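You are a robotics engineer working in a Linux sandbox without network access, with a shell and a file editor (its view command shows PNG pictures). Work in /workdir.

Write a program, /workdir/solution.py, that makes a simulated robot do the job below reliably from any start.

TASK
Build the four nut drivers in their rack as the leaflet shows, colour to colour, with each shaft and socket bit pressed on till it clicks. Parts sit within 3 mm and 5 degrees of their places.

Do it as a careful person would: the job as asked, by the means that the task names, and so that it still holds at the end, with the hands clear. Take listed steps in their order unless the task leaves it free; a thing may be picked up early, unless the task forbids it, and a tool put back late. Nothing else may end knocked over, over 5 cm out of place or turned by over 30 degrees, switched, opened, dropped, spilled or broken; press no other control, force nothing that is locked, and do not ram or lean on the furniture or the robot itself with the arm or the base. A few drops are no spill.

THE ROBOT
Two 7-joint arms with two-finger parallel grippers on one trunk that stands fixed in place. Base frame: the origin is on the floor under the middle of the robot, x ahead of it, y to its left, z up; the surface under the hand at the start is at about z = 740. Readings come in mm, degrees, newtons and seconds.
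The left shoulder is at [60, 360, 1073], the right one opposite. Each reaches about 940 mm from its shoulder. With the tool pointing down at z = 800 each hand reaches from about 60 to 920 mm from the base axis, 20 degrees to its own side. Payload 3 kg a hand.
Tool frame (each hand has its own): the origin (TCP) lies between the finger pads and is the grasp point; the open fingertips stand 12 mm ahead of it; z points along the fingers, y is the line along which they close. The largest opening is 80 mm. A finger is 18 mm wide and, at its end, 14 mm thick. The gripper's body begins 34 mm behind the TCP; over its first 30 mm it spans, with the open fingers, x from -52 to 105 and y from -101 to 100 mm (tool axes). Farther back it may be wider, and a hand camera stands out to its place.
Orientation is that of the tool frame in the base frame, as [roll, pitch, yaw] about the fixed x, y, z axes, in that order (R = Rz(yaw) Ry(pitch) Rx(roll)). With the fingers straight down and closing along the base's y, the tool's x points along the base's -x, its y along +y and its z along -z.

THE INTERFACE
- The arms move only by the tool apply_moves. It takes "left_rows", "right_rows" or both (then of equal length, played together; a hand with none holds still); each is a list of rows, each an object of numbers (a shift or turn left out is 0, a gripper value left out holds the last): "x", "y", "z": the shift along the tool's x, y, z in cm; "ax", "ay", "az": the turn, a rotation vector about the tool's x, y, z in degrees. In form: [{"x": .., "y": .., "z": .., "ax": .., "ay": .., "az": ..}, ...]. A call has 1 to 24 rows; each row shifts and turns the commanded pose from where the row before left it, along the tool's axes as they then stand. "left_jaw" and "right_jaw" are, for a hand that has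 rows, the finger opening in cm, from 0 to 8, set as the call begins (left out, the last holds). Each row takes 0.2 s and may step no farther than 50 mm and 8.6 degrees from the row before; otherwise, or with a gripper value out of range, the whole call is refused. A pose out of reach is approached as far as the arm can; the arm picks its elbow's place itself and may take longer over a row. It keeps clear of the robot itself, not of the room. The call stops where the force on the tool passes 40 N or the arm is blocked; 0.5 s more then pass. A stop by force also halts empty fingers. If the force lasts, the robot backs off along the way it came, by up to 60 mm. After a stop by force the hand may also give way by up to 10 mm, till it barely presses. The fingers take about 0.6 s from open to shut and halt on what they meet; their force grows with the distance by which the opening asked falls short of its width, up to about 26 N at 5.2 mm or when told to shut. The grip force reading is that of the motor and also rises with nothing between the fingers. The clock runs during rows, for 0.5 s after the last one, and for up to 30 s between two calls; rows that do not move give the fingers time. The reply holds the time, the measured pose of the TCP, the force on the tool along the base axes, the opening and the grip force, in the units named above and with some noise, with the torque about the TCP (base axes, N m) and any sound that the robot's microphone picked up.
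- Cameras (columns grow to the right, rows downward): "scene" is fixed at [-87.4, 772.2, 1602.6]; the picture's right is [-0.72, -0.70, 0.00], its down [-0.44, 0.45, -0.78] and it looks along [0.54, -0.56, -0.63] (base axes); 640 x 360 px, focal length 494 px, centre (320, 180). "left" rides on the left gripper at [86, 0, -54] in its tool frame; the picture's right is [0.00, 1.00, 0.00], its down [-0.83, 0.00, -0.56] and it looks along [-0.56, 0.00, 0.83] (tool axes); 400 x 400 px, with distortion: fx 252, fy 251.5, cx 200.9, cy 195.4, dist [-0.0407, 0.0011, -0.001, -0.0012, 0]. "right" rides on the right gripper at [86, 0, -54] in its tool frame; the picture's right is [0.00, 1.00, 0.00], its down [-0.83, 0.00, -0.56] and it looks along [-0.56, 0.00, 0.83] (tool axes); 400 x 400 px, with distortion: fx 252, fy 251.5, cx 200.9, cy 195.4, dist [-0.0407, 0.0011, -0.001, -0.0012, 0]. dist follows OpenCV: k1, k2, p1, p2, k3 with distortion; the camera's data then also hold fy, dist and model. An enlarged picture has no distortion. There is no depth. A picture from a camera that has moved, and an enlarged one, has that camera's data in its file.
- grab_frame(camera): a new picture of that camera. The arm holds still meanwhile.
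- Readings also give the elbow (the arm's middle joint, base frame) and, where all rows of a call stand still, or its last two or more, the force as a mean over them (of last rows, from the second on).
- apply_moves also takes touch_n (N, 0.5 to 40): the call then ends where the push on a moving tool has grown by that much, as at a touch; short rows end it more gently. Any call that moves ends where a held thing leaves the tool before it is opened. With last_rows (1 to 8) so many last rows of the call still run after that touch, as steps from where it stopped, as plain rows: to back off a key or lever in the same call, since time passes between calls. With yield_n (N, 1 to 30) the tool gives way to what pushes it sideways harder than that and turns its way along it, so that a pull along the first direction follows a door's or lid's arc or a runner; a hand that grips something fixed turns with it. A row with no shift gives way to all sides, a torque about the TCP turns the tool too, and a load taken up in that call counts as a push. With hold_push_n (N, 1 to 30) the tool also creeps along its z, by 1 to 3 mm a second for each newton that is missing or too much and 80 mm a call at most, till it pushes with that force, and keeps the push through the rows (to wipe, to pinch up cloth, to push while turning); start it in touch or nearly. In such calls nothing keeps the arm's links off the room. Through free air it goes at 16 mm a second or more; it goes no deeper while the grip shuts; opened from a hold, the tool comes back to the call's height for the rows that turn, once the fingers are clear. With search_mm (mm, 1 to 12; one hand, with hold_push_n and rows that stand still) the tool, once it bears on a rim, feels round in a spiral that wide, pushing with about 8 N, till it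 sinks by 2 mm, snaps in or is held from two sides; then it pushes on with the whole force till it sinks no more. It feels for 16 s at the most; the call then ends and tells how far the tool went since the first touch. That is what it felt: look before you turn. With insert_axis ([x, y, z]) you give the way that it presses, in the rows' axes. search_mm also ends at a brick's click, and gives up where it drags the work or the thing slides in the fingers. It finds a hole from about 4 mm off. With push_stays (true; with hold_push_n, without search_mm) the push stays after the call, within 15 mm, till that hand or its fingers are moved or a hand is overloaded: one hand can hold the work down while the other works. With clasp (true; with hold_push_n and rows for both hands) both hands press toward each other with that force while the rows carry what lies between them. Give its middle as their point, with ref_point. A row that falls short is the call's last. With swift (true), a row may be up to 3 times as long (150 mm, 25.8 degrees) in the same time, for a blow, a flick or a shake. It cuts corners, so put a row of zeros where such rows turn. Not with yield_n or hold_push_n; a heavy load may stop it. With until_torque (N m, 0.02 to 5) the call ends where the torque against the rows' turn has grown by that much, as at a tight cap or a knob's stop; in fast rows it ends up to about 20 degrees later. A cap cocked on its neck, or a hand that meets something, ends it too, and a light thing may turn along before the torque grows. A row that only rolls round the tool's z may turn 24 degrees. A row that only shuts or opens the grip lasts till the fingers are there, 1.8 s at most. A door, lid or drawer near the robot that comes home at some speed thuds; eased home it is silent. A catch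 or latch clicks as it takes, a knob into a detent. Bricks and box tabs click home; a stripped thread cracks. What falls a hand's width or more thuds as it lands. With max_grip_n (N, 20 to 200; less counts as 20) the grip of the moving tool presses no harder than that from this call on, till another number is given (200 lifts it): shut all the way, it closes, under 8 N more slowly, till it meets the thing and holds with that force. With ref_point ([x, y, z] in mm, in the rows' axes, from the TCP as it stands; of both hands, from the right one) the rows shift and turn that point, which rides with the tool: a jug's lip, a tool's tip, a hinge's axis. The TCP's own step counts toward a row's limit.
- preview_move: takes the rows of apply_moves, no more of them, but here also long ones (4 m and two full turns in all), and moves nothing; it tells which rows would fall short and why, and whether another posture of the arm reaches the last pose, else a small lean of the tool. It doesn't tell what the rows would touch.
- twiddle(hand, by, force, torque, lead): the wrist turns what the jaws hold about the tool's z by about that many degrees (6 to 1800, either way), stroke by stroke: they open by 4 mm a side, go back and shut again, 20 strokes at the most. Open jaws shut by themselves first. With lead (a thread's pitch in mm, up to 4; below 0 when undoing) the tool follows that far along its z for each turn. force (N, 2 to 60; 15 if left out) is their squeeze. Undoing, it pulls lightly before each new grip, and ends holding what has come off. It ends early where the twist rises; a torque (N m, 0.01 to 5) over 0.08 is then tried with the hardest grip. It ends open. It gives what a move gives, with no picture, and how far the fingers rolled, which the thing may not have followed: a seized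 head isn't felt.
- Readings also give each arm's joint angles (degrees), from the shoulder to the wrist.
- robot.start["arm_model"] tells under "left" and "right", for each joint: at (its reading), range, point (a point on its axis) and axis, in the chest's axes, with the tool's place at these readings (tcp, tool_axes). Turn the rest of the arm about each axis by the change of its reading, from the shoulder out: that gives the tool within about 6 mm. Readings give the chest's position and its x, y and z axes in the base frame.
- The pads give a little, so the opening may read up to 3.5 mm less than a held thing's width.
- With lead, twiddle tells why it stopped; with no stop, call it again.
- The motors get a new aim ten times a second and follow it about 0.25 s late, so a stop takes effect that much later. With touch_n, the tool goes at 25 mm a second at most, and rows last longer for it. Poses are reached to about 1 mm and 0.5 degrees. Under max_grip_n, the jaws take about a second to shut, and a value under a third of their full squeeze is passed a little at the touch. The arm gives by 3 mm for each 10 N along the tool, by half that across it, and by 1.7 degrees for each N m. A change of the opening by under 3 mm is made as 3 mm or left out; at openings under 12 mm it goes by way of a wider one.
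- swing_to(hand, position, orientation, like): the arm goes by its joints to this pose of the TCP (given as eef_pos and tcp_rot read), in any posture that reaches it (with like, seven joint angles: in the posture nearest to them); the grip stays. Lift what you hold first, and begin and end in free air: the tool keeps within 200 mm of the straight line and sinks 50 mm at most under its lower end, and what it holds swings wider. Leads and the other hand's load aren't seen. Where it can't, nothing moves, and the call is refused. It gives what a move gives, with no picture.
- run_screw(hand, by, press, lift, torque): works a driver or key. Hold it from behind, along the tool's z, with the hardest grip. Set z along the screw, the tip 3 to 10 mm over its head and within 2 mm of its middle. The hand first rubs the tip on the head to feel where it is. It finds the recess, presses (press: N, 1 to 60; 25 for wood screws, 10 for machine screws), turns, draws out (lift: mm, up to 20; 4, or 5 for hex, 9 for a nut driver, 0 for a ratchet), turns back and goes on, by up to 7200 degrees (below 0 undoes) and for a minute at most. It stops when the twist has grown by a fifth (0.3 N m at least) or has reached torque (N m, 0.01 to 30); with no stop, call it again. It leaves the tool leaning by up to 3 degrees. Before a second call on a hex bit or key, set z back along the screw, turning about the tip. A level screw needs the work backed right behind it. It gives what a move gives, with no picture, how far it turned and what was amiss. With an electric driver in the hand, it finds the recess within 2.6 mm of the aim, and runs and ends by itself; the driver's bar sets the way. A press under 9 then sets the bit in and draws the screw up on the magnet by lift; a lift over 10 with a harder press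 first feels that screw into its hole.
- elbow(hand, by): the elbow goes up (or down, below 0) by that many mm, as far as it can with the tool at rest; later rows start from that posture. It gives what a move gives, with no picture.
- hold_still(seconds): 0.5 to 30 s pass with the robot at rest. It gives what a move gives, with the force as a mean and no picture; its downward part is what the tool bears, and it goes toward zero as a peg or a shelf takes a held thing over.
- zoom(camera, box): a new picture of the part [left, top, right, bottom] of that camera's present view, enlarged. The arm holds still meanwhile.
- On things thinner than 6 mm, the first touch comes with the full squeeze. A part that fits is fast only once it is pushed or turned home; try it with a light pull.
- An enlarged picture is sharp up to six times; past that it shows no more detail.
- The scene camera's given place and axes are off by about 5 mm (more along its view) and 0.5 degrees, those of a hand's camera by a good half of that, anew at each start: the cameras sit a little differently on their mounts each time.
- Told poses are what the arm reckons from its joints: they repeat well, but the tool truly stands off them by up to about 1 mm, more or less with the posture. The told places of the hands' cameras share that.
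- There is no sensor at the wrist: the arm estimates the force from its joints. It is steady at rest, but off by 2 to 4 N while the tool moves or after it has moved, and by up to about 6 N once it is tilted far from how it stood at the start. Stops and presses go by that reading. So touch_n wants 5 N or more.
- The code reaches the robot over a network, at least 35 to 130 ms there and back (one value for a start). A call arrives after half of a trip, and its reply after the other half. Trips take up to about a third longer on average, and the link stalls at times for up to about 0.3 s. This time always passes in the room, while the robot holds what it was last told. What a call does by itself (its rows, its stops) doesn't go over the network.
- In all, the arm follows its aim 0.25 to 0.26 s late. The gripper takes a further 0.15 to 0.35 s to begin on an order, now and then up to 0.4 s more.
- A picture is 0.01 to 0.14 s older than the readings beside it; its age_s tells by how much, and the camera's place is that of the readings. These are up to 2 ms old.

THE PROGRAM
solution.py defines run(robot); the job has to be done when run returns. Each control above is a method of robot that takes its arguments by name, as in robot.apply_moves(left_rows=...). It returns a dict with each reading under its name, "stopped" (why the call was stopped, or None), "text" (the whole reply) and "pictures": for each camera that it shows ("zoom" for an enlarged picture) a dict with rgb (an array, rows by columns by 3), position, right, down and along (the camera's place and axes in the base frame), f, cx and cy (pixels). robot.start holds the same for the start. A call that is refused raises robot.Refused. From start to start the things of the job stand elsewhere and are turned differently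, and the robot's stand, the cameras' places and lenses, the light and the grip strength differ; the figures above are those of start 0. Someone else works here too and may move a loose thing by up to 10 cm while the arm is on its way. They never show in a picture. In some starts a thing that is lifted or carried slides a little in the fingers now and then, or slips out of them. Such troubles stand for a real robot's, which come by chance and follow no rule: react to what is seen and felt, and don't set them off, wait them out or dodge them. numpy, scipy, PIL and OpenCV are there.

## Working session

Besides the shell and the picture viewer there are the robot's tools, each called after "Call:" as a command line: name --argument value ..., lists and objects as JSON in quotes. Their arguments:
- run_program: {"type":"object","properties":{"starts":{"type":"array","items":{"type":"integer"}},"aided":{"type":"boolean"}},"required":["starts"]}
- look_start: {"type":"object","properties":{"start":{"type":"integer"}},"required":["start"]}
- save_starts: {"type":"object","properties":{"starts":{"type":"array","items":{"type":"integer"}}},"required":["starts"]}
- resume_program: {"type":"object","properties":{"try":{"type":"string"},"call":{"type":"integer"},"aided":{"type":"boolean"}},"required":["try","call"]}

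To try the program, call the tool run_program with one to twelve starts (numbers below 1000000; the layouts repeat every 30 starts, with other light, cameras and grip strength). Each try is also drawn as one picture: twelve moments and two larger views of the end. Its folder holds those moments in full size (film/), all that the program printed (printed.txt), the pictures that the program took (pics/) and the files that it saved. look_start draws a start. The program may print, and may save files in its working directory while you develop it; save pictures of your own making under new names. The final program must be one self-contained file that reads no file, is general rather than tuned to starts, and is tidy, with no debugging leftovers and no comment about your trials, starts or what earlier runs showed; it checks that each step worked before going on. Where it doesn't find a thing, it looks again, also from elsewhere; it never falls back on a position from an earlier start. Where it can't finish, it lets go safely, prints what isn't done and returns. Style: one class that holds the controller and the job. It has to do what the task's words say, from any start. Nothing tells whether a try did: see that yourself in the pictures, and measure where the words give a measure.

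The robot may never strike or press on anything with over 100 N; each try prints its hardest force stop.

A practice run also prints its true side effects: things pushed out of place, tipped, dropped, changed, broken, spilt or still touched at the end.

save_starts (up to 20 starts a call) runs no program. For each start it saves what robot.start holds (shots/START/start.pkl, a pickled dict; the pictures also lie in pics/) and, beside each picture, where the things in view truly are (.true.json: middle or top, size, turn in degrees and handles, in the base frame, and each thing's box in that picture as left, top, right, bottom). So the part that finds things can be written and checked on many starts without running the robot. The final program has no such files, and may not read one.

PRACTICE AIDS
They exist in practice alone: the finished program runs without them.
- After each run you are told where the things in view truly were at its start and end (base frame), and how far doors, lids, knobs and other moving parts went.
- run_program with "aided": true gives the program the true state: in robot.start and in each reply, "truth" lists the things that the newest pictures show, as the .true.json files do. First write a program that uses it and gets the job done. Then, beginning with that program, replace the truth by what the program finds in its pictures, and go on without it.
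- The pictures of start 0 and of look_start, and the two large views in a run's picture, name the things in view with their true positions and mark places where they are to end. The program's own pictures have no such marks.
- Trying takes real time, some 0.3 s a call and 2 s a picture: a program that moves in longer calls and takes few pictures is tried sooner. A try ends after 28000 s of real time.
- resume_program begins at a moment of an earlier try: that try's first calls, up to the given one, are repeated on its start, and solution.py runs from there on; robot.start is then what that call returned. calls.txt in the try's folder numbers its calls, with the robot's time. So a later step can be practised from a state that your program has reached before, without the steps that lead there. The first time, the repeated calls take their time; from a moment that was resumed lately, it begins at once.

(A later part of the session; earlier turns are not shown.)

```bash
cd /workdir && sed -n 290,600p src/g_job.py; cat dev.py x6.py x5.py mk.sh ed.py
```

```text
        pose, hold = self.pose(giver), self.held[giver]
        part = hold.part
        views = [self.check_grip(giver), self.close_up(OTHER[giver], ends(part), 18)]
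        told = views[1].eye
        align(views[1], part, 6, self.standing())
        part.doubt = pose[1], (2, .6, 2), (.5, 4, .5)
        fit([part], views, self.standing())
        self.log('offered', part, compose(inverse(pose), part.pose)[0] - hold.grip[0], compose(inverse(pose), part.pose)[1][:, 2], views[1].fitted_eye - told)
        if quality(part) < .25:
            raise Setback('it does not show between the fingers')
        hold.grip = compose(inverse(pose), part.pose)
        part.pose = shifted(part.pose, told - views[1].fitted_eye)

    def hand_over(self, giver):
        """Passes a part to the other hand, which takes it by its top; returns that hand."""
        taker, hold = OTHER[giver], self.held[giver]
        part, size = hold.part, SIZES[hold.part.kind]
        opening = thickness(part) + 13
        self.park(taker)
        self.travel(giver, *self.meeting(giver, opening))
        pose = self.pose(giver)
        part.pose = compose(pose, hold.grip)

        def grasp(side):
            axis = part.pose[1][:, 2]
            return to_world(part.pose, size.top_grip * EZ), frame(-axis, side * np.cross(axis, pose[1][:, 1]))

        side = max((1, -1), key=lambda side: postures(self.chain[taker], some(grasp(side), None))[1][0])
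        self.jaws(taker, opening)
        self.travel(taker, backed(grasp(side), HOVER + size.length - size.top_grip))
        self.look_at_offer(giver)
        self.settle(taker, backed(grasp(side), 16 + size.length - size.top_grip))
        self.reach_for(taker, grasp(side))
        self.grip(taker, part, size.top_grip, thickness(part))
        self.release(giver)
        return taker

    # ------------------------------------------------------------ putting a part in

    def docking(self, hand, part):
        """The best way to turn a hand that puts a part in from above, and its merit."""
        heading, stack = np.arange(-180, 180, 15), [self.parts[kind, part.colour] for kind in KINDS]
        poses = np.tile(self.seat(part) + SIZES[part.kind].top_grip * EZ, (len(heading), 1)), turn(EZ, heading) @ DOWN
        gaps = clearance(solids(poses, gripper_boxes(thickness(part) + 12)), self.things(stack), 12)
        merit = np.where(gaps > 3, gaps / 2 - abs(heading + 45 * SIDE[hand]) / 15, -np.inf)
        for height in (0, SIZES[part.kind].depth + 30):
            merit = self.ease(hand, shifted(poses, height * EZ), merit, self.ground())
        return poses[1][merit.argmax()], merit.max()

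    def target(self, part):
        """What a part goes into, as a thing to fit, and the middle of its mouth in that thing's frame."""
        if part.kind == 'handle':
            mouth = np.array([0, HOLE_Y[part.colour], RACK_TOP])
            return model('rack', 'dark', self.rack, (np.eye(3), (2, 2, .2), (.05, .05, .05)), holes=[mouth[1]], pivot=mouth), mouth
        thing = model('handle' if part.kind == 'shaft' else 'driver', part.colour, self.parts['handle', part.colour].pose,
                      (np.eye(3), (2, 2, .5), (1.5, 1.5, .1)))
        return thing, thing.shape[-1, 0] * EZ

    def observe(self, hand, point):
        """Takes the other hand's camera to where it sees a point under this hand from the side; returns the hands that see it."""
        (p, R), observer = self.pose(hand), OTHER[hand]
        column = solids((p, np.eye(3)), [((-95, -95, 20), (95, 95, 200))])
        poses = self.vantage(observer, point, (18, 26, 35, 45), (260, 300, 350),
                             lambda sight: 12 * np.minimum(abs(sight @ R[:, 1]), .85) + 4 * SIDE[hand] * sight[:, 1],
                             (36, 24, 10), np.concatenate([self.room(observer), column]))
        self.jaws(observer, 80)
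        arrived = self.attempt(self.travel, observer, *poses)
        self.log('observer', self.pose(observer), 0 if arrived else np.inf)
        return [hand, observer] if arrived else [hand]

    def compare(self, part, hands):
        """Looks at a held part and what it goes into, and places both; returns where the part's base belongs."""
        target, mouth = self.target(part)
        below = {'handle': 0, 'shaft': 30, 'bit': 80}[part.kind]
        points = np.vstack([ends(part), to_world(target.pose, [mouth, mouth - below * EZ])])
        views = [self.close_up(hand, points, 20) for hand in hands]
        others = [other for other in self.standing() if other.colour != part.colour]
        slide(target, views[0], 7, others + [part], ways=LEVEL)
        slide(part, views[0], 7, others + [target])
        for view in views[1:]:
            align(view, target, 7, others + [part])
            slide(part, view, 7, others + [target])
        fit([part, target], views, others)
        self.log('compare', part, target, [v.fitted_eye - v.eye for v in views])
        if quality(target) < .35:
            self.review()
            raise Setback('its place does not look as it should')
        if quality(part) < .3:
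            self.held[hands[0]].direct = part.kind == 'shaft'
            raise Setback('it does not show between the fingers')
        return to_world(target.pose, mouth - SIZES[part.kind].depth * EZ)

    def insert(self, hand):
        """Puts an upright part in its place, lets go and checks that it sits."""
        hold = self.held[hand]
        part, depth = hold.part, SIZES[hold.part.kind].depth
        R, seat = self.docking(hand, part)[0], self.seat(part)

        def over(height):
            """The tool's pose that holds the part upright, so high over its seat."""
            axis = R @ hold.grip[1][:, 2]
            upright = turn(np.cross(axis, EZ), angle(axis, EZ)) @ R
            return seat + height * EZ - upright @ hold.grip[0], upright

        self.park(OTHER[hand])
        self.travel(hand, over(depth + 30))
        hands = self.observe(hand, seat + depth * EZ)
        for highest in (depth + .3, depth + 3, depth + 3):
            self.check_grip(hand)
            self.move(hand, over(depth + 10), step=8)
            pose = self.pose(hand)
            part.pose, part.doubt = compose(pose, hold.grip), (pose[1], (1.5, .4, 1.5), (.3, 1, .3))
            seat = self.compare(part, hands)
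            self.log('grip', compose(inverse(pose), part.pose)[0], hold.grip[0], compose(inverse(pose), part.pose)[1][:, 2], seat - self.seat(part))
            hold.grip = compose(inverse(pose), part.pose)
            self.settle(hand, over(depth + 2.5), .35)
            if self.press(hand, over, min(highest, 22)):
                break
            self.move(hand, shifted(self.aim[hand], EZ * (over(depth + 6)[0] - self.aim[hand][0])), step=5)
        else:
            hold.direct = part.kind == 'shaft'
            raise Setback('it does not go in')
        self.mark_seated(part)
        self.release(hand)
        if not self.sits(part, hands[::-1]):
            part.state = 'unseen'
            raise Setback('it does not sit')

    def press(self, hand, over, highest):
        """Lowers a part into its place and presses it home; tells whether it got there.

        A part that touches above the highest height stands on the rim, and is not pressed."""
        part = self.held[hand].part
        depth, self.sounds = SIZES[part.kind].depth, ''

        def height():
            return self.pose(hand)[0][2] - over(0)[0][2]

        if not self.drive(hand, over(depth - 4), step=1, touch_n=6):
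            self.drive(hand, over(-5), step=1 if part.kind == 'bit' else 2, touch_n=8)
        self.say(hand, 'touch %.1f' % height())
        if part.kind == 'handle':
            return height() < 3
        if 'snap' not in self.sounds and not -2.5 < height() < highest:
            return False
        if part.kind == 'bit':
            # The square hole takes the drive once in every quarter turn.
            limits, wrist = self.chain[hand].limits[6], self.joints(hand)[0, 6]
            spins = turn(EZ, np.sign(wrist - limits.mean()) * np.arange(4, 25, 4))
            for _ in range(5):
                if height() < 4:
                    break
                (p, R), base = self.aim[hand], to_world(self.aim[hand], self.held[hand].grip[0])
                self.drive(hand, *[(base + spin @ (p - base), spin @ R) for spin in spins], hold_push_n=13)
                self.say(hand, 'turn %.1f' % height())
        for force in (22, 30):
            if (2 if 'snap' in self.sounds else -3) < height() < depth * .6:
                self.drive(hand, pause=6, hold_push_n=force)
                self.say(hand, 'press %.1f' % height())
        part.clicked = 'snap' in self.sounds
        self.drive(hand, self.pose(hand))
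        self.say(hand, 'eased %.1f' % height())
        return part.clicked

    # ------------------------------------------------------------ the job

    def holder(self):
        return next((hand for hand in SIDE if self.held[hand]), None)

    def move_aside(self, part):
        self.empty_hands()
        if self.plan(part, False):
            self.put_down(self.pick(part, False))
        else:
            self.shove(part)

    def build(self, part):
        """Brings a part to its place from whatever state it is in."""
        if part.state == 'held' and not self.held[self.holder()].direct:
            self.empty_hands()
            part.state = 'unseen'
            self.search(part)
        elif part.state != 'held':
            self.empty_hands()
        if part.state == 'loose' and not self.plan(part, True):
            self.move_aside(part)
        if part.state == 'loose':
            self.pick(part, True)
        if part.state == 'held':
            hand = self.holder()
            self.insert(hand if self.held[hand].grip[1][2, 2] < -.8 else self.hand_over(hand))

    def back_off(self):
        """Draws the hands away from whatever they are near, empty ones first."""
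        for hand in sorted(SIDE, key=lambda hand: bool(self.held[hand])):
            if clearance(self.hand_solids(hand, self.pose(hand))[None], self.room(hand))[0] < 12:
                self.draw_back(hand, HOVER)

    def attempt(self, step, *arguments):
        """Runs a step; tells whether it worked. If not, says why and gets the hands clear."""
        try:
            step(*arguments)
            return True
        except Exception as why:
            self.log('SETBACK', step.__name__, why, '' if isinstance(why, Setback) else 'Error ' + traceback.format_exc())
            about = [f' with the {c} {k}' for (k, c), part in self.parts.items() if arguments and arguments[0] is part]
            print(f'Setback{"".join(about)}: {why}.')
        if step != self.back_off:
            self.attempt(self.back_off)
        return False

    def find_lost(self):
        for part in self.parts.values():
            if part.state == 'unseen' and part.searches < 3:
                self.attempt(self.search, part)

    def review(self):
        """Looks afresh where the rack stands, and whether all that was put in still sits."""
        self.find_rack()
        for part in self.inspect([part for part in self.parts.values() if part.state == 'seated']):
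            part.state = 'unseen'

    def empty_hands(self):
        if self.holder():
            self.put_down(self.holder())

    def free_bits(self):
        """Lays out afresh each bit that the finished drivers would shut in."""
        for _, colour in itertools.product(range(2), COLOURS):
            self.find_lost()
            bit = self.parts['bit', colour]
            if bit.state == 'loose' and not self.plan(bit, True, True):
                now, later = (self.plan(bit, False, finished) for finished in (False, True))
                if not later or now and now.merit > later.merit + 3:
                    self.attempt(self.move_aside, bit)

    def assemble(self):
        """Puts in all the handles, then all the shafts, then all the bits, as far as they are not in yet."""
        for level, kind in enumerate(KINDS):
            if kind != 'bit':
                self.free_bits()
            for tries, colour in itertools.product((7, 3), COLOURS):
                part, below = self.parts[kind, colour], [self.parts[lower, colour] for lower in KINDS[:level]]
                for _ in range(tries):
                    self.find_lost()
                    if part.state in ('loose', 'held') and all(lower.state == 'seated' for lower in below):
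                        self.attempt(self.build, part)
        self.attempt(self.empty_hands)

    def let_go(self, hand):
        """The last way to empty a hand: straight down till the part or the fingers rest on something, then open."""
        part, (p, R) = self.held[hand].part, self.aim[hand]
        self.drive(hand, (p * (1, 1, 0) + TABLE * EZ, R), step=5, touch_n=8)
        part.pose, part.state = compose(self.pose(hand), self.held[hand].grip), 'unseen'
        self.release(hand)

    def work(self):
        """Does the whole job, ends with empty hands well clear of it, and says what is not done."""
        if any(self.attempt(self.survey) for _ in range(3)):
            for _ in range(3):
                self.assemble()
                self.attempt(self.review)
                if all(part.state == 'seated' for part in self.parts.values()):
                    break
        for hand in SIDE:
            if self.held[hand]:
                self.attempt(self.let_go, hand)
        for hand in SIDE:
            self.attempt(self.park, hand)
        missing = [f'the {colour} {kind}' for (kind, colour), part in self.parts.items() if part.state != 'seated']
        print(f'Not in place: {", ".join(missing)}.' if missing else 'All four nut drivers are built in their rack.')


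# ======== development harness
import warnings; warnings.simplefilter('ignore')
import pickle, json, time, sys, copy, traceback
np.set_printoptions(precision=2, suppress=True, linewidth=220)
class Tap:
    def __init__(s, robot):
        s.r = robot; s.Refused = robot.Refused; s.start = dict(robot.start); s.n = 0; s.truth = {}
        s.take(robot.start)
    def take(s, r):
        for t in r.get('truth') or (): s.truth[t['name']] = t
    def __getattr__(s, k):
        f = getattr(s.r, k)
        def g(**kw):
            s.n += 1; r = f(**kw); s.take(r)
            return r
        return g
def fmt(x):
    if isinstance(x, SimpleNamespace) and hasattr(x, 'kind'):
        return '<%s %s %s %s ax %s m %s>' % (x.colour, x.kind, getattr(x, 'state', ''), None if x.pose is None else middle(x), None if x.pose is None else x.pose[1][:, 2], [None if m is None else round(m, 2) for m in x.match])
    if isinstance(x, tuple) and len(x) == 2 and getattr(x[1], 'shape', 0) == (3, 3):
        return '(%s %s)' % (x[0], Rotation.from_matrix(x[1]).as_euler('xyz', degrees=True).round(1))
    if isinstance(x, (list, tuple)): return '[' + ' '.join(fmt(v) for v in x) + ']'
    if isinstance(x, (float, np.floating)): return '%.2f' % x
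    return str(x)
LOG = open('log.txt', 'w') if __name__ != 'vt' and 'vt.py' not in sys.argv[0] else sys.stdout
class Dev(Builder):
    def __init__(s, robot):
        super().__init__(Tap(robot)); s.nv = 0
    def view(s, hand, picture):
        v = super().view(hand, picture); v.n = s.nv; v.hand = hand; s.nv += 1
        d = dict(vars(v)); d['rgb'] = cv2.imencode('.png', v.rgb.astype(np.uint8))[1]; d['channels'] = {}
        d['world'] = s.state(); d['truth'] = s.robot.truth
        pickle.dump(d, open('v%03d.pkl' % v.n, 'wb'))
        return v
    def state(s):
        return {k: getattr(s, k) for k in ('board', 'rack', 'clutter', 'held', 'parts', 'lens', 'aim', 'chain')} | {'now': {k: v for k, v in s.now.items() if k != 'pictures'}}
    def log(s, tag, *a):
        tr = ''
        for x in a[:1]:
            if isinstance(x, SimpleNamespace) and hasattr(x, 'kind'):
                t = s.robot.truth.get('%s %s %s' % (x.colour, 'socket' if x.kind == 'bit' else 'driver', x.kind))
                if t and x.pose is not None: tr = ' TRUE %s tilt %s err %s' % (t['centre'], t['tilt'], ends(x).mean(0) - t['centre'])
        print('#%d v%d t%.0f %s:' % (s.robot.n, s.nv - 1, s.now['t'], tag), *[fmt(x) for x in a], tr, file=LOG, flush=True)
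    def say(s, h, tag=''):
        n = s.now; s.log(tag, h, n[h + '_eef_pos'], n[h + '_tcp_rot'], 'F', n[h + '_contact_force'], 'w', n[h + '_width'], 'J', np.round(n[h + '_joint angles']).astype(int), s.sounds, (n['stopped'] or '')[:70])
    def swing(s, hand, pose, qs):
        q0, t, q, n0 = s.joints(hand)[0], s.now['t'], qs[-1], s.robot.n
        try: super().swing(hand, pose, qs)
        finally:
            d = np.degrees(s.joints(hand) - q)[0]; late = s.now['t'] - t - np.degrees(abs(q - q0)).max() / 40
            if s.robot.n == n0 + 1 and (abs(d).max() > 10 or s.now['stopped']): s.say(hand, '  swing (IK diff %s late %.1f)' % (d.round(), late))
    def route(s, hand, goal):
        way = super().route(hand, goal)
        if not way: s.log('no way', hand, goal); pickle.dump((s.state(), hand, goal), open('noway%d.pkl' % s.robot.n, 'wb'))
        return way


class Dropper(Dev):
    """Dev harness: drops parts at random moments of a carry."""
    def __init__(s, robot):
        super().__init__(robot)
        s.rng = np.random.default_rng(int(abs(robot.start['left_eef_pos'][0] * 1000 + robot.start['right_eef_pos'][1] * 77)) + SEED); s.inside = False; s.drops = 0
    def drop(s, hand):
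        s.drops += 1
        s.log('DROP', s.held[hand].part, hand, s.pose(hand))
        s.robot.apply_moves(**{hand + '_rows': [{'x': 0.}], hand + '_jaw': (s.width(hand) + 5) / 10})
        s.play(hand, [{'x': 0.}], **{hand + '_jaw': 0.})
    def swing(s, hand, goal, q):
        if s.inside: return super().swing(hand, goal, q)
        s.inside = True
        try:
            if s.held[hand] and s.drops < 7 and s.rng.random() < .2:
                k = s.rng.integers(0, len(q))
                p, R = forward(s.chain[hand], q)[:2]
                if k: super().swing(hand, (p[k], R[k]), q[:k + 1])
                s.drop(hand)
                q = q[k:] if k < len(q) - 1 else q[[-1, -1]]
            super().swing(hand, goal, q)
        finally: s.inside = False
SEED = 1
def run(robot):
    d = Dropper(robot)
    try: d.work()
    except Exception: traceback.print_exc(file=LOG); traceback.print_exc()
    print('drops', d.drops, 't', d.now['t'], 'cpu', time.process_time())
def run(robot):
    d = Dev(robot)
    try: d.work()
    except Exception: traceback.print_exc(file=LOG); traceback.print_exc()
    print(' '.join('%s%s:%s' % (c[0], k[0], p.state) for (k, c), p in d.parts.items() if p.state != 'seated'), 't', d.now['t'], 'cpu', time.process_time())
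#!/bin/bash
# dev build: setbacks go to log.txt only
cat src/*.py dev.py $1 | grep -v "print(f'Setback" > solution.py
python -c "import ast;ast.parse(open('solution.py').read())"
import re
def sub(f, a, b, n=1):
    f='/workdir/src/'+f+'.py'; s=open(f).read(); assert s.count(a)>=1, (f,a)
    if n==1: assert s.count(a)==1, (f,a,s.count(a))
    open(f,'w').write(s.replace(a,b))
def func(f, name, new, indent='    '):
    f='/workdir/src/'+f+'.py'; s=open(f).read()
    m=re.search(r'(?ms)^(%s@staticmethod\n)?%sdef %s\(.*?(?=^%s(def |@|# ---)|^class |\Z)'%(indent,indent,name,indent), s); assert m, name
    tail=re.search(r'\n*\Z', m.group(0)).group(0)
    open(f,'w').write(s[:m.start()]+(new.strip('\n')+tail if new else '')+s[m.end():])
```

```bash
cd /workdir && cat ds.py && python ds.py 27 28 29 | cut -c1-170 | tail -120; cat sm.py; ls; ls tries | tail -5
```

```text
import sys,re,glob,pickle
from vt import *
def nums(s): return np.array([float(x) for x in re.findall(r'-?\d+\.?\d*',s)])
rows=[]
for r in sys.argv[1:]:
  for d in sorted(glob.glob('/workdir/runs/%03d_start*'%int(r))):
    run='%d.%s'%(int(r),d.split('start')[-1]); L=open(d+'/log.txt').read().split('\n')
    vs=sorted(glob.glob(d+'/v*.pkl'))
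    if len(vs)<25: continue
    B=V(run,20).world['board'][0]*(1,1,0); cur=None; phase=''
    for i,l in enumerate(L):
        m=re.search(r'plan: <(\w+) (\w+).*?> (\w+) (\w+)',l)
        if m: cur=m.group(1,2); phase='lift' if m.group(4)=='True' else 'aside'; at=nums(l.split('loose')[1])[:3]
        if ' meeting:' in l: phase='to meet'; meet=nums(l.split('meeting:')[1])[:3]
        if ' offered:' in l: phase='to dock'
        if ' observer:' in l: phase='docked'
        if 'slipped out' in l and 'SETBACK' in l:
            forced=any('DROP' in x for x in L[max(0,i-2):i])
            p=None
            if forced:
                x=[x for x in L[i-2:i] if 'DROP' in x][0]; p=nums(x.split('TRUE')[1])[:3]
            n=int(re.search(r' v(\d+)',l).group(1)); name='%s %s %s'%(cur[0],'socket' if cur[1]=='bit' else 'driver',cur[1])
            try: W=V(run,n+1).world
            except Exception: continue
            if p is None: p=middle(W['parts'][cur[1],cur[0]])*(1,1,0)
            end=None; out='?'
            for x in L[i+1:]:
                if re.search(r'found: <%s %s'%cur,x) and 'TRUE' in x: end=nums(x.split('TRUE')[1])[:4]; out='ok'; break
                if 'nowhere' in x or ' plan:' in x: out='lost' if 'nowhere' in x else 'inplace'; break
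            if out=='ok':
                for x in L[i+1:]:
                    if 'no hand gets' in x: out='STUCK'; break
                    if ' shove:' in x: out='shove'; break
                    if ' grip:' in x: break
            if end is None:
                t=V(run,min(n+12,len(vs)-1)).truth.get(name); end=np.array(t['centre']+[t['tilt']])
            print('%-6s %5s %s %-6s %-7s from %-18s to %-22s d %3.0f %s'%(run,l.split()[0],'F' if forced else 'N',cur[1],phase,(p-B).round().astype(int),(end-[*B,0]).round().astype(int),np.linalg.norm((end[:3]-p)[:2]),out))
28.74   #715 F bit    aside   from [-54 -74 933]      to [-54 -74 757  90]      d   0 ok
28.75   #154 F handle to meet from [  19 -245  867]   to [ -40 -226  762   90]  d  62 ok
28.75   #226 F handle to meet from [ 29 277 809]      to [ 26 276 762  90]      d   3 ok
28.75   #422 F bit    aside   from [-115  -86  805]   to [-115  -86  756   90]  d   0 ok
28.75   #506 F bit    to meet from [ 119 -162  882]   to [ 111 -103  757   90]  d  60 ok
28.75   #527 F bit    aside   from [-22 -46 942]      to [-22 -45 757  90]      d   1 ok
28.76    #64 F bit    aside   from [ 75  30 831]      to [ 76  28 760  90]      d   2 ok
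28.76   #115 F handle to dock from [ 42  30 872]      to [ 44  32 808   0]      d   3 inplace
28.76   #231 F handle to meet from [ 19 204 879]      to [ 51 183 765  87]      d  38 ok
28.76   #370 N shaft  lift    from [-80 159   0]      to [-81 160 800   0]      d   1 ok
28.76   #617 F bit    to dock from [-21  41 979]      to [-20  41 761   0]      d   1 lost
28.77   #108 F handle to dock from [ 69 115 897]      to [135 118 759  99]      d  66 ok
28.77   #156 F handle to dock from [ 62  92 890]      to [131  96 760 100]      d  69 ok
28.77   #191 F handle to meet from [ 78  58 887]      to [140  31 753  90]      d  68 ok
28.77   #214 F handle to meet from [  22 -173  854]   to [  23 -176  762   90]  d   3 ok
28.77   #461 F bit    to meet from [-29 -93 916]      to [-58 -93 757  90]      d  29 ok
28.77   #504 F bit    to meet from [ -29 -119  901]   to [ -65 -104  757   90]  d  39 ok
28.78   #227 F handle to meet from [ 30 278 813]      to [ 24 275 762  90]      d   7 ok
28.78   #394 F shaft  lift    from [ -5 -11 979]      to [-19  28 755  90]      d  41 shove
28.78   #562 F bit    to meet from [-90 -48 811]      to [-157  -60  747   90]  d  68 ok
28.78   #653 F bit    to meet from [ -13 -154  860]   to [ -64 -140  757   90]  d  53 ok
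28.80    #70 F handle to meet from [ 49 166 874]      to [-25 211 765  94]      d  87 ok
28.80   #122 N handle to meet from [ -86 -257    0]   to [-172 -521  753   89]  d 278 ok
28.80   #170 F handle to meet from [ -78 -382  838]   to [ -77 -336  758   83]  d  46 ok
28.80   #210 F handle to dock from [ 34 -87 872]      to [ 126 -114  761  101]  d  96 ok
28.80   #325 F handle to meet from [ 19 297 853]      to [-26 197 762  90]      d 110 STUCK
28.80   #366 F handle to dock from [ 52 -16 938]      to [143  45 758  96]      d 110 ok
28.80   #464 F shaft  lift    from [-81 211 964]      to [-80 211 800   0]      d   1 ok
28.80   #589 F bit    to dock from [ 29 105 962]      to [-177  162  748   90]  d 214 ok
29.60   #154 F handle to meet from [  20 -253  858]   to [ -56 -223  762   90]  d  82 ok
29.60   #270 F shaft  lift    from [-33  50 908]      to [-32  50 797   0]      d   1 ok
29.60   #414 F bit    to meet from [  -7 -338  799]   to [  -2 -336  747   90]  d   5 ok
29.60   #486 F bit    to meet from [  74 -205  894]   to [  87 -228  757   90]  d  26 ok
29.60   #599 F bit    to dock from [ 33 -56 983]      to [  3 -56 760 116]      d  30 ok
29.60   #623 F bit    aside   from [ -24 -113  828]   to [ -63 -107  755   90]  d  39 ok
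29.60   #642 F bit    aside   from [ -80 -209  811]   to [ -93 -199  755   90]  d  16 ok
29.70    #55 N handle lift    from [ 40 208   0]      to [ 30 207 762  90]      d  10 ok
29.70    #93 F handle to dock from [ 48  46 876]      to [ -7  49 787 129]      d  55 ok
29.70   #174 F handle to meet from [ 35  81 913]      to [-19 208 762  90]      d 138 ok
29.70   #197 F handle to meet from [ 10 190 869]      to [ 13 180 762  90]      d  10 ok
29.70   #436 F shaft  lift    from [-46 142 953]      to [-62 126 793  27]      d  23 STUCK
29.70   #521 F shaft  lift    from [  4 -49 933]      to [-63 -95 755  90]      d  81 ok
29.70   #756 F bit    to dock from [ 40 -61 958]      to [ 40 -61 807   0]      d   0 STUCK
29.70   #939 F bit    to meet from [-135  -37  911]   to [-128  -49  751   62]  d  14 ok
29.70   #997 N bit    to dock from [ 17 -14   0]      to [ 15 -21 766   0]      d   7 STUCK
29.76    #71 F bit    aside   from [ 76  31 831]      to [ 76   7 760  90]      d  24 ok
29.76   #114 F handle to meet from [ 67 124 872]      to [190 104 753  90]      d 125 shove
29.76   #301 F handle docked  from [-151  388  995]   to [-180  464  753   90]  d  81 ok
29.76   #709 F shaft  lift    from [-73  77 961]      to [-13  74 779  54]      d  60 ok
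29.76   #731 F shaft  aside   from [-39 -20 871]      to [-37 -19 756  85]      d   2 ok
29.76   #749 N shaft  to meet from [-46 -20   0]      to [-113  -25  755   90]  d  67 ok
29.76   #974 F bit    aside   from [ -65 -283  786]   to [ -65 -284  756   90]  d   1 ok
29.76  #1130 F bit    to dock from [ 29 -63 980]      to [-45  62 761   0]      d 145 ok
29.77    #57 N bit    aside   from [-64 -14   0]      to [-95  11 761 180]      d  39 ok
29.77    #78 F handle to meet from [ 32 204 842]      to [ 26 208 762  90]      d   7 ok
29.77   #121 F handle to meet from [-27 249 861]      to [-33 257 762  90]      d  10 ok
29.77   #144 F handle aside   from [-97 290 865]      to [-92 286 762  89]      d   6 ok
29.77   #165 F handle to meet from [-13 199 895]      to [-36 179 762  90]      d  30 STUCK
29.77   #370 N handle to meet from [  25 -180    0]   to [  -5 -182  762   90]  d  30 ok
29.77   #385 N handle lift    from [   1 -169    0]   to [  -5 -179  762   90]  d  12 ok
29.77   #600 F bit    to meet from [ -76 -128  829]   to [-126 -133  752   55]  d  50 ok
29.77   #621 N bit    to meet from [-138 -109    0]   to [-198  -90  746   90]  d  63 ok
29.77   #647 F bit    to meet from [-10 154 936]      to [-39 161 755  90]      d  30 STUCK
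29.78   #199 F handle to meet from [ 29 278 814]      to [ 25 275 762  90]      d   5 ok
29.78   #357 F shaft  lift    from [ -7  -8 976]      to [-52 -22 755  90]      d  47 ok
29.78   #467 F bit    to meet from [-90 -49 810]      to [-114  -45  756   90]  d  24 ok
29.78   #533 N bit    aside   from [-36 -74   0]      to [-34 -76 757  90]      d   2 ok
29.78   #553 F bit    aside   from [ -35 -108  916]   to [ -33 -126  761  180]  d  18 ok
29.78   #690 F bit    to meet from [ -64 -295  811]   to [ -64 -295  758   90]  d   0 ok
29.80    #72 F handle to meet from [ 50 166 874]      to [-11 153 762  90]      d  62 ok
29.80   #134 N handle lift    from [  41 -209    0]   to [  34 -210  762   90]  d   6 ok
29.80   #155 F handle to meet from [  49 -171  873]   to [ -17 -120  762   90]  d  83 ok
29.80   #193 F handle to dock from [ 34 -65 896]      to [ 34 -70 841   0]      d   5 ok
29.80   #293 N handle to meet from [ 19 293   0]      to [-34 343 758  83]      d  72 ok
29.80   #318 F handle to meet from [  2 321 854]      to [-214  592   13   90]  d 347 lost
29.80   #528 F shaft  lift    from [   7   43 1011]   to [  8  43 802   0]      d   1 ok
29.80   #639 F bit    aside   from [-153  109  862]   to [-154  109  747   90]  d   1 ok
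29.80   #790 F bit    to meet from [-62  56 923]      to [ -7  61 761   0]      d  55 ok
29.80   #832 N bit    lift    from [  0 -28   0]      to [-12 -29 761   0]      d  12 ok
29.82    #83 F handle to meet from [ 69 120 898]      to [146 198 758  97]      d 110 ok
29.82   #105 F handle to meet from [ 74 131 892]      to [ 30 184 762  90]      d  69 ok
29.82   #129 F handle to meet from [ 68 121 893]      to [143 172 759  98]      d  91 ok
29.82   #166 F handle to dock from [ 54  61 880]      to [ 55  64 841   0]      d   3 ok
29.82   #246 F handle to dock from [ 43 -42 875]      to [ 30   4 808  90]      d  48 inplace
29.82   #267 F handle to meet from [  21 -143  884]   to [ -29 -176  762   90]  d  60 ok
29.82   #513 F shaft  lift    from [-72 157 880]      to [-364   97   52   90]  d 298 lost
29.83   #160 F handle to meet from [  26 -243  840]   to [  14 -226  762   90]  d  21 ok
29.83   #251 F handle to dock from [ 42 -58 941]      to [-49 -42 762  90]      d  92 ok
29.83   #503 F bit    to meet from [ 14 275 952]      to [182 247 747  90]      d 170 ok
29.83   #541 F bit    to dock from [ 56  99 959]      to [129 309 747  90]      d 222 ok
29.83   #561 F bit    aside   from [124 301 914]      to [403 113 750  90]      d 336 lost
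29.85   #283 F shaft  lift    from [-36 129 962]      to [  1 178 755  90]      d  61 STUCK
29.85   #470 N shaft  aside   from [ -47 -290    0]   to [ -72 -295  755   90]  d  26 ok
29.85   #556 F bit    to meet from [  -2 -300  878]   to [  25 -417  747   90]  d 120 ok
29.85   #816 F bit    to meet from [-124 -173  895]   to [-183 -171  752  180]  d  59 ok
29.86   #138 F handle to dock from [ 32 -72 884]      to [ 31 -72 841   0]      d   1 ok
29.86   #216 N handle to dock from [  27 -197    0]   to [  54 -175  764   87]  d  35 ok
29.86   #309 F handle to dock from [ 38 -31 941]      to [-82 -22 762  90]      d 120 ok
29.86   #523 N bit    to meet from [-92 -59   0]      to [-79 -16 756  90]      d  46 ok
29.86   #546 N bit    aside   from [-96 -28   0]      to [-98 -28 756  90]      d   2 ok
29.86   #588 N bit    to dock from [ 68 138   0]      to [ 62 163 756  90]      d  25 ok
29.86   #647 F bit    aside   from [-42  42 918]      to [-41  44 756  90]      d   2 ok
29.86   #688 F bit    to meet from [ -14 -155  858]   to [ -63 -118  756   90]  d  61 ok
29.86   #709 F bit    aside   from [-93 -27 866]      to [-94 -26 756  90]      d   1 ok
29.86   #762 F bit    to dock from [ 66 130 994]      to [131  28 748  90]      d 121 STUCK
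29.86   #959 N bit    lift    from [-89 -17   0]      to [-95 -25 756  90]      d  10 ok
29.87   #401 F bit    to meet from [  52 -356  794]   to [  53 -356  747   90]  d   1 ok
29.87   #493 F bit    to dock from [ 40 -57 959]      to [ 40 -57 807   0]      d   0 STUCK
29.87   #731 F bit    aside   from [ -68 -135  913]   to [ -68 -135  758   90]  d   0 ok
29.89    #62 F handle to meet from [ 29 209 836]      to [ 26 209 762  90]      d   3 ok
29.89   #215 N handle to meet from [ 19 296   0]      to [ 29 832  13  90]      d 536 lost
29.89   #625 F shaft  lift    from [-38 137 905]      to [-44 124 775  60]      d  14 ok
29.89   #647 N shaft  aside   from [-26 130   0]      to [-41 128 774  61]      d  15 ok
29.89   #695 F shaft  to meet from [  -2 -308  870]   to [  52 -323  746   90]  d  56 shove
29.89   #793 F shaft  to dock from [  26 -209  928]   to [  42 -201  756   91]  d  18 ok
29.89   #810 N shaft  aside   from [  45 -204    0]   to [  52 -147  755   90]  d  58 shove
29.89   #873 F shaft  to meet from [  -9 -115  894]   to [-70 -79 755  90]      d  71 ok
29.89   #979 N bit    to meet from [-109  -29    0]   to [-112   -9  756   90]  d  21 ok
29.89  #1019 F bit    to dock from [ 31 105 969]      to [-12  85 756  90]      d  47 ok
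29.89  #1040 F bit    aside   from [-27  22 886]      to [-32  -5 756  90]      d  27 ok
import sys,re,glob
def short(l):
    l=re.sub(r'(\d)\.(\d)\d',r'\1.\2',l); l=re.sub(r'\s+',' ',l); l=l.replace('[ ','[').replace(' ]',']')
    l=re.sub(r' J \[.*?\]','',l); l=re.sub(r'stopped in row (\d+).*',r'STOP\1',l); return l.strip()
def lines(r):
    a,_,b=r.partition('.'); return open(glob.glob('/workdir/runs/%03d_start%s/log.txt'%(int(a),b))[0]).read().split('\n')
if __name__=='__main__':
    if '.' in sys.argv[1]:
        lo,hi=int(sys.argv[2]),int(sys.argv[3]); pat=sys.argv[4] if len(sys.argv)>4 else ''
        for l in lines(sys.argv[1]):
            m=re.match(r'#(\d+)',l)
            if (not m or lo<=int(m.group(1))<=hi) and re.search(pat,l) and l: print(short(l)[:250])
    else:
        for d in sorted(glob.glob('/workdir/runs/%03d_start*'%int(sys.argv[1]))):
            print('==',d.split('/')[-1],open(d+'/printed.txt').read().strip()[-200:]); cur=''; last=None; out=[]
            for l in open(d+'/log.txt'):
                m=re.search(r'plan: <(\w+) (\w+)',l)
                if m: cur=m.group(1)[0]+m.group(2)[0]
                if re.search('DROP|shove:|SETBACK|no way|refused|Traceback|Error|touched|put down',l):
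                    k=re.sub(r'^#\d+ v\d+ t\d+ ','',short(l)).replace('SETBACK: ','')
                    k=re.sub(r'(touched|put down|no way|DROP|shove):.*',r'\1',k)[:70]
                    if (cur,k)==last: out[-1]+='+'
                    else: out.append('%s %s %s'%(l.split()[0],cur,k))
                    last=cur,k
            print('; '.join(out))
cal.py
carry.py
colstat.py
dev.py
drop.py
ds.py
ed.py
grid.py
kin.py
lib0.py
lib1.py
mall.sh
meas.py
mk.sh
mock.py
mont.py
moved.py
old
pics
rp.py
rp2.py
runs
shots
sl.py
sm.py
solution.py
src
start0
t1.py
t2.py
t3.py
t4.py
t5.py
t6.py
truth.py
vt.py
x1.py
x2.py
x3.py
x4.py
x5.py
x6.pyls: cannot access 'tries': No such file or directory
```

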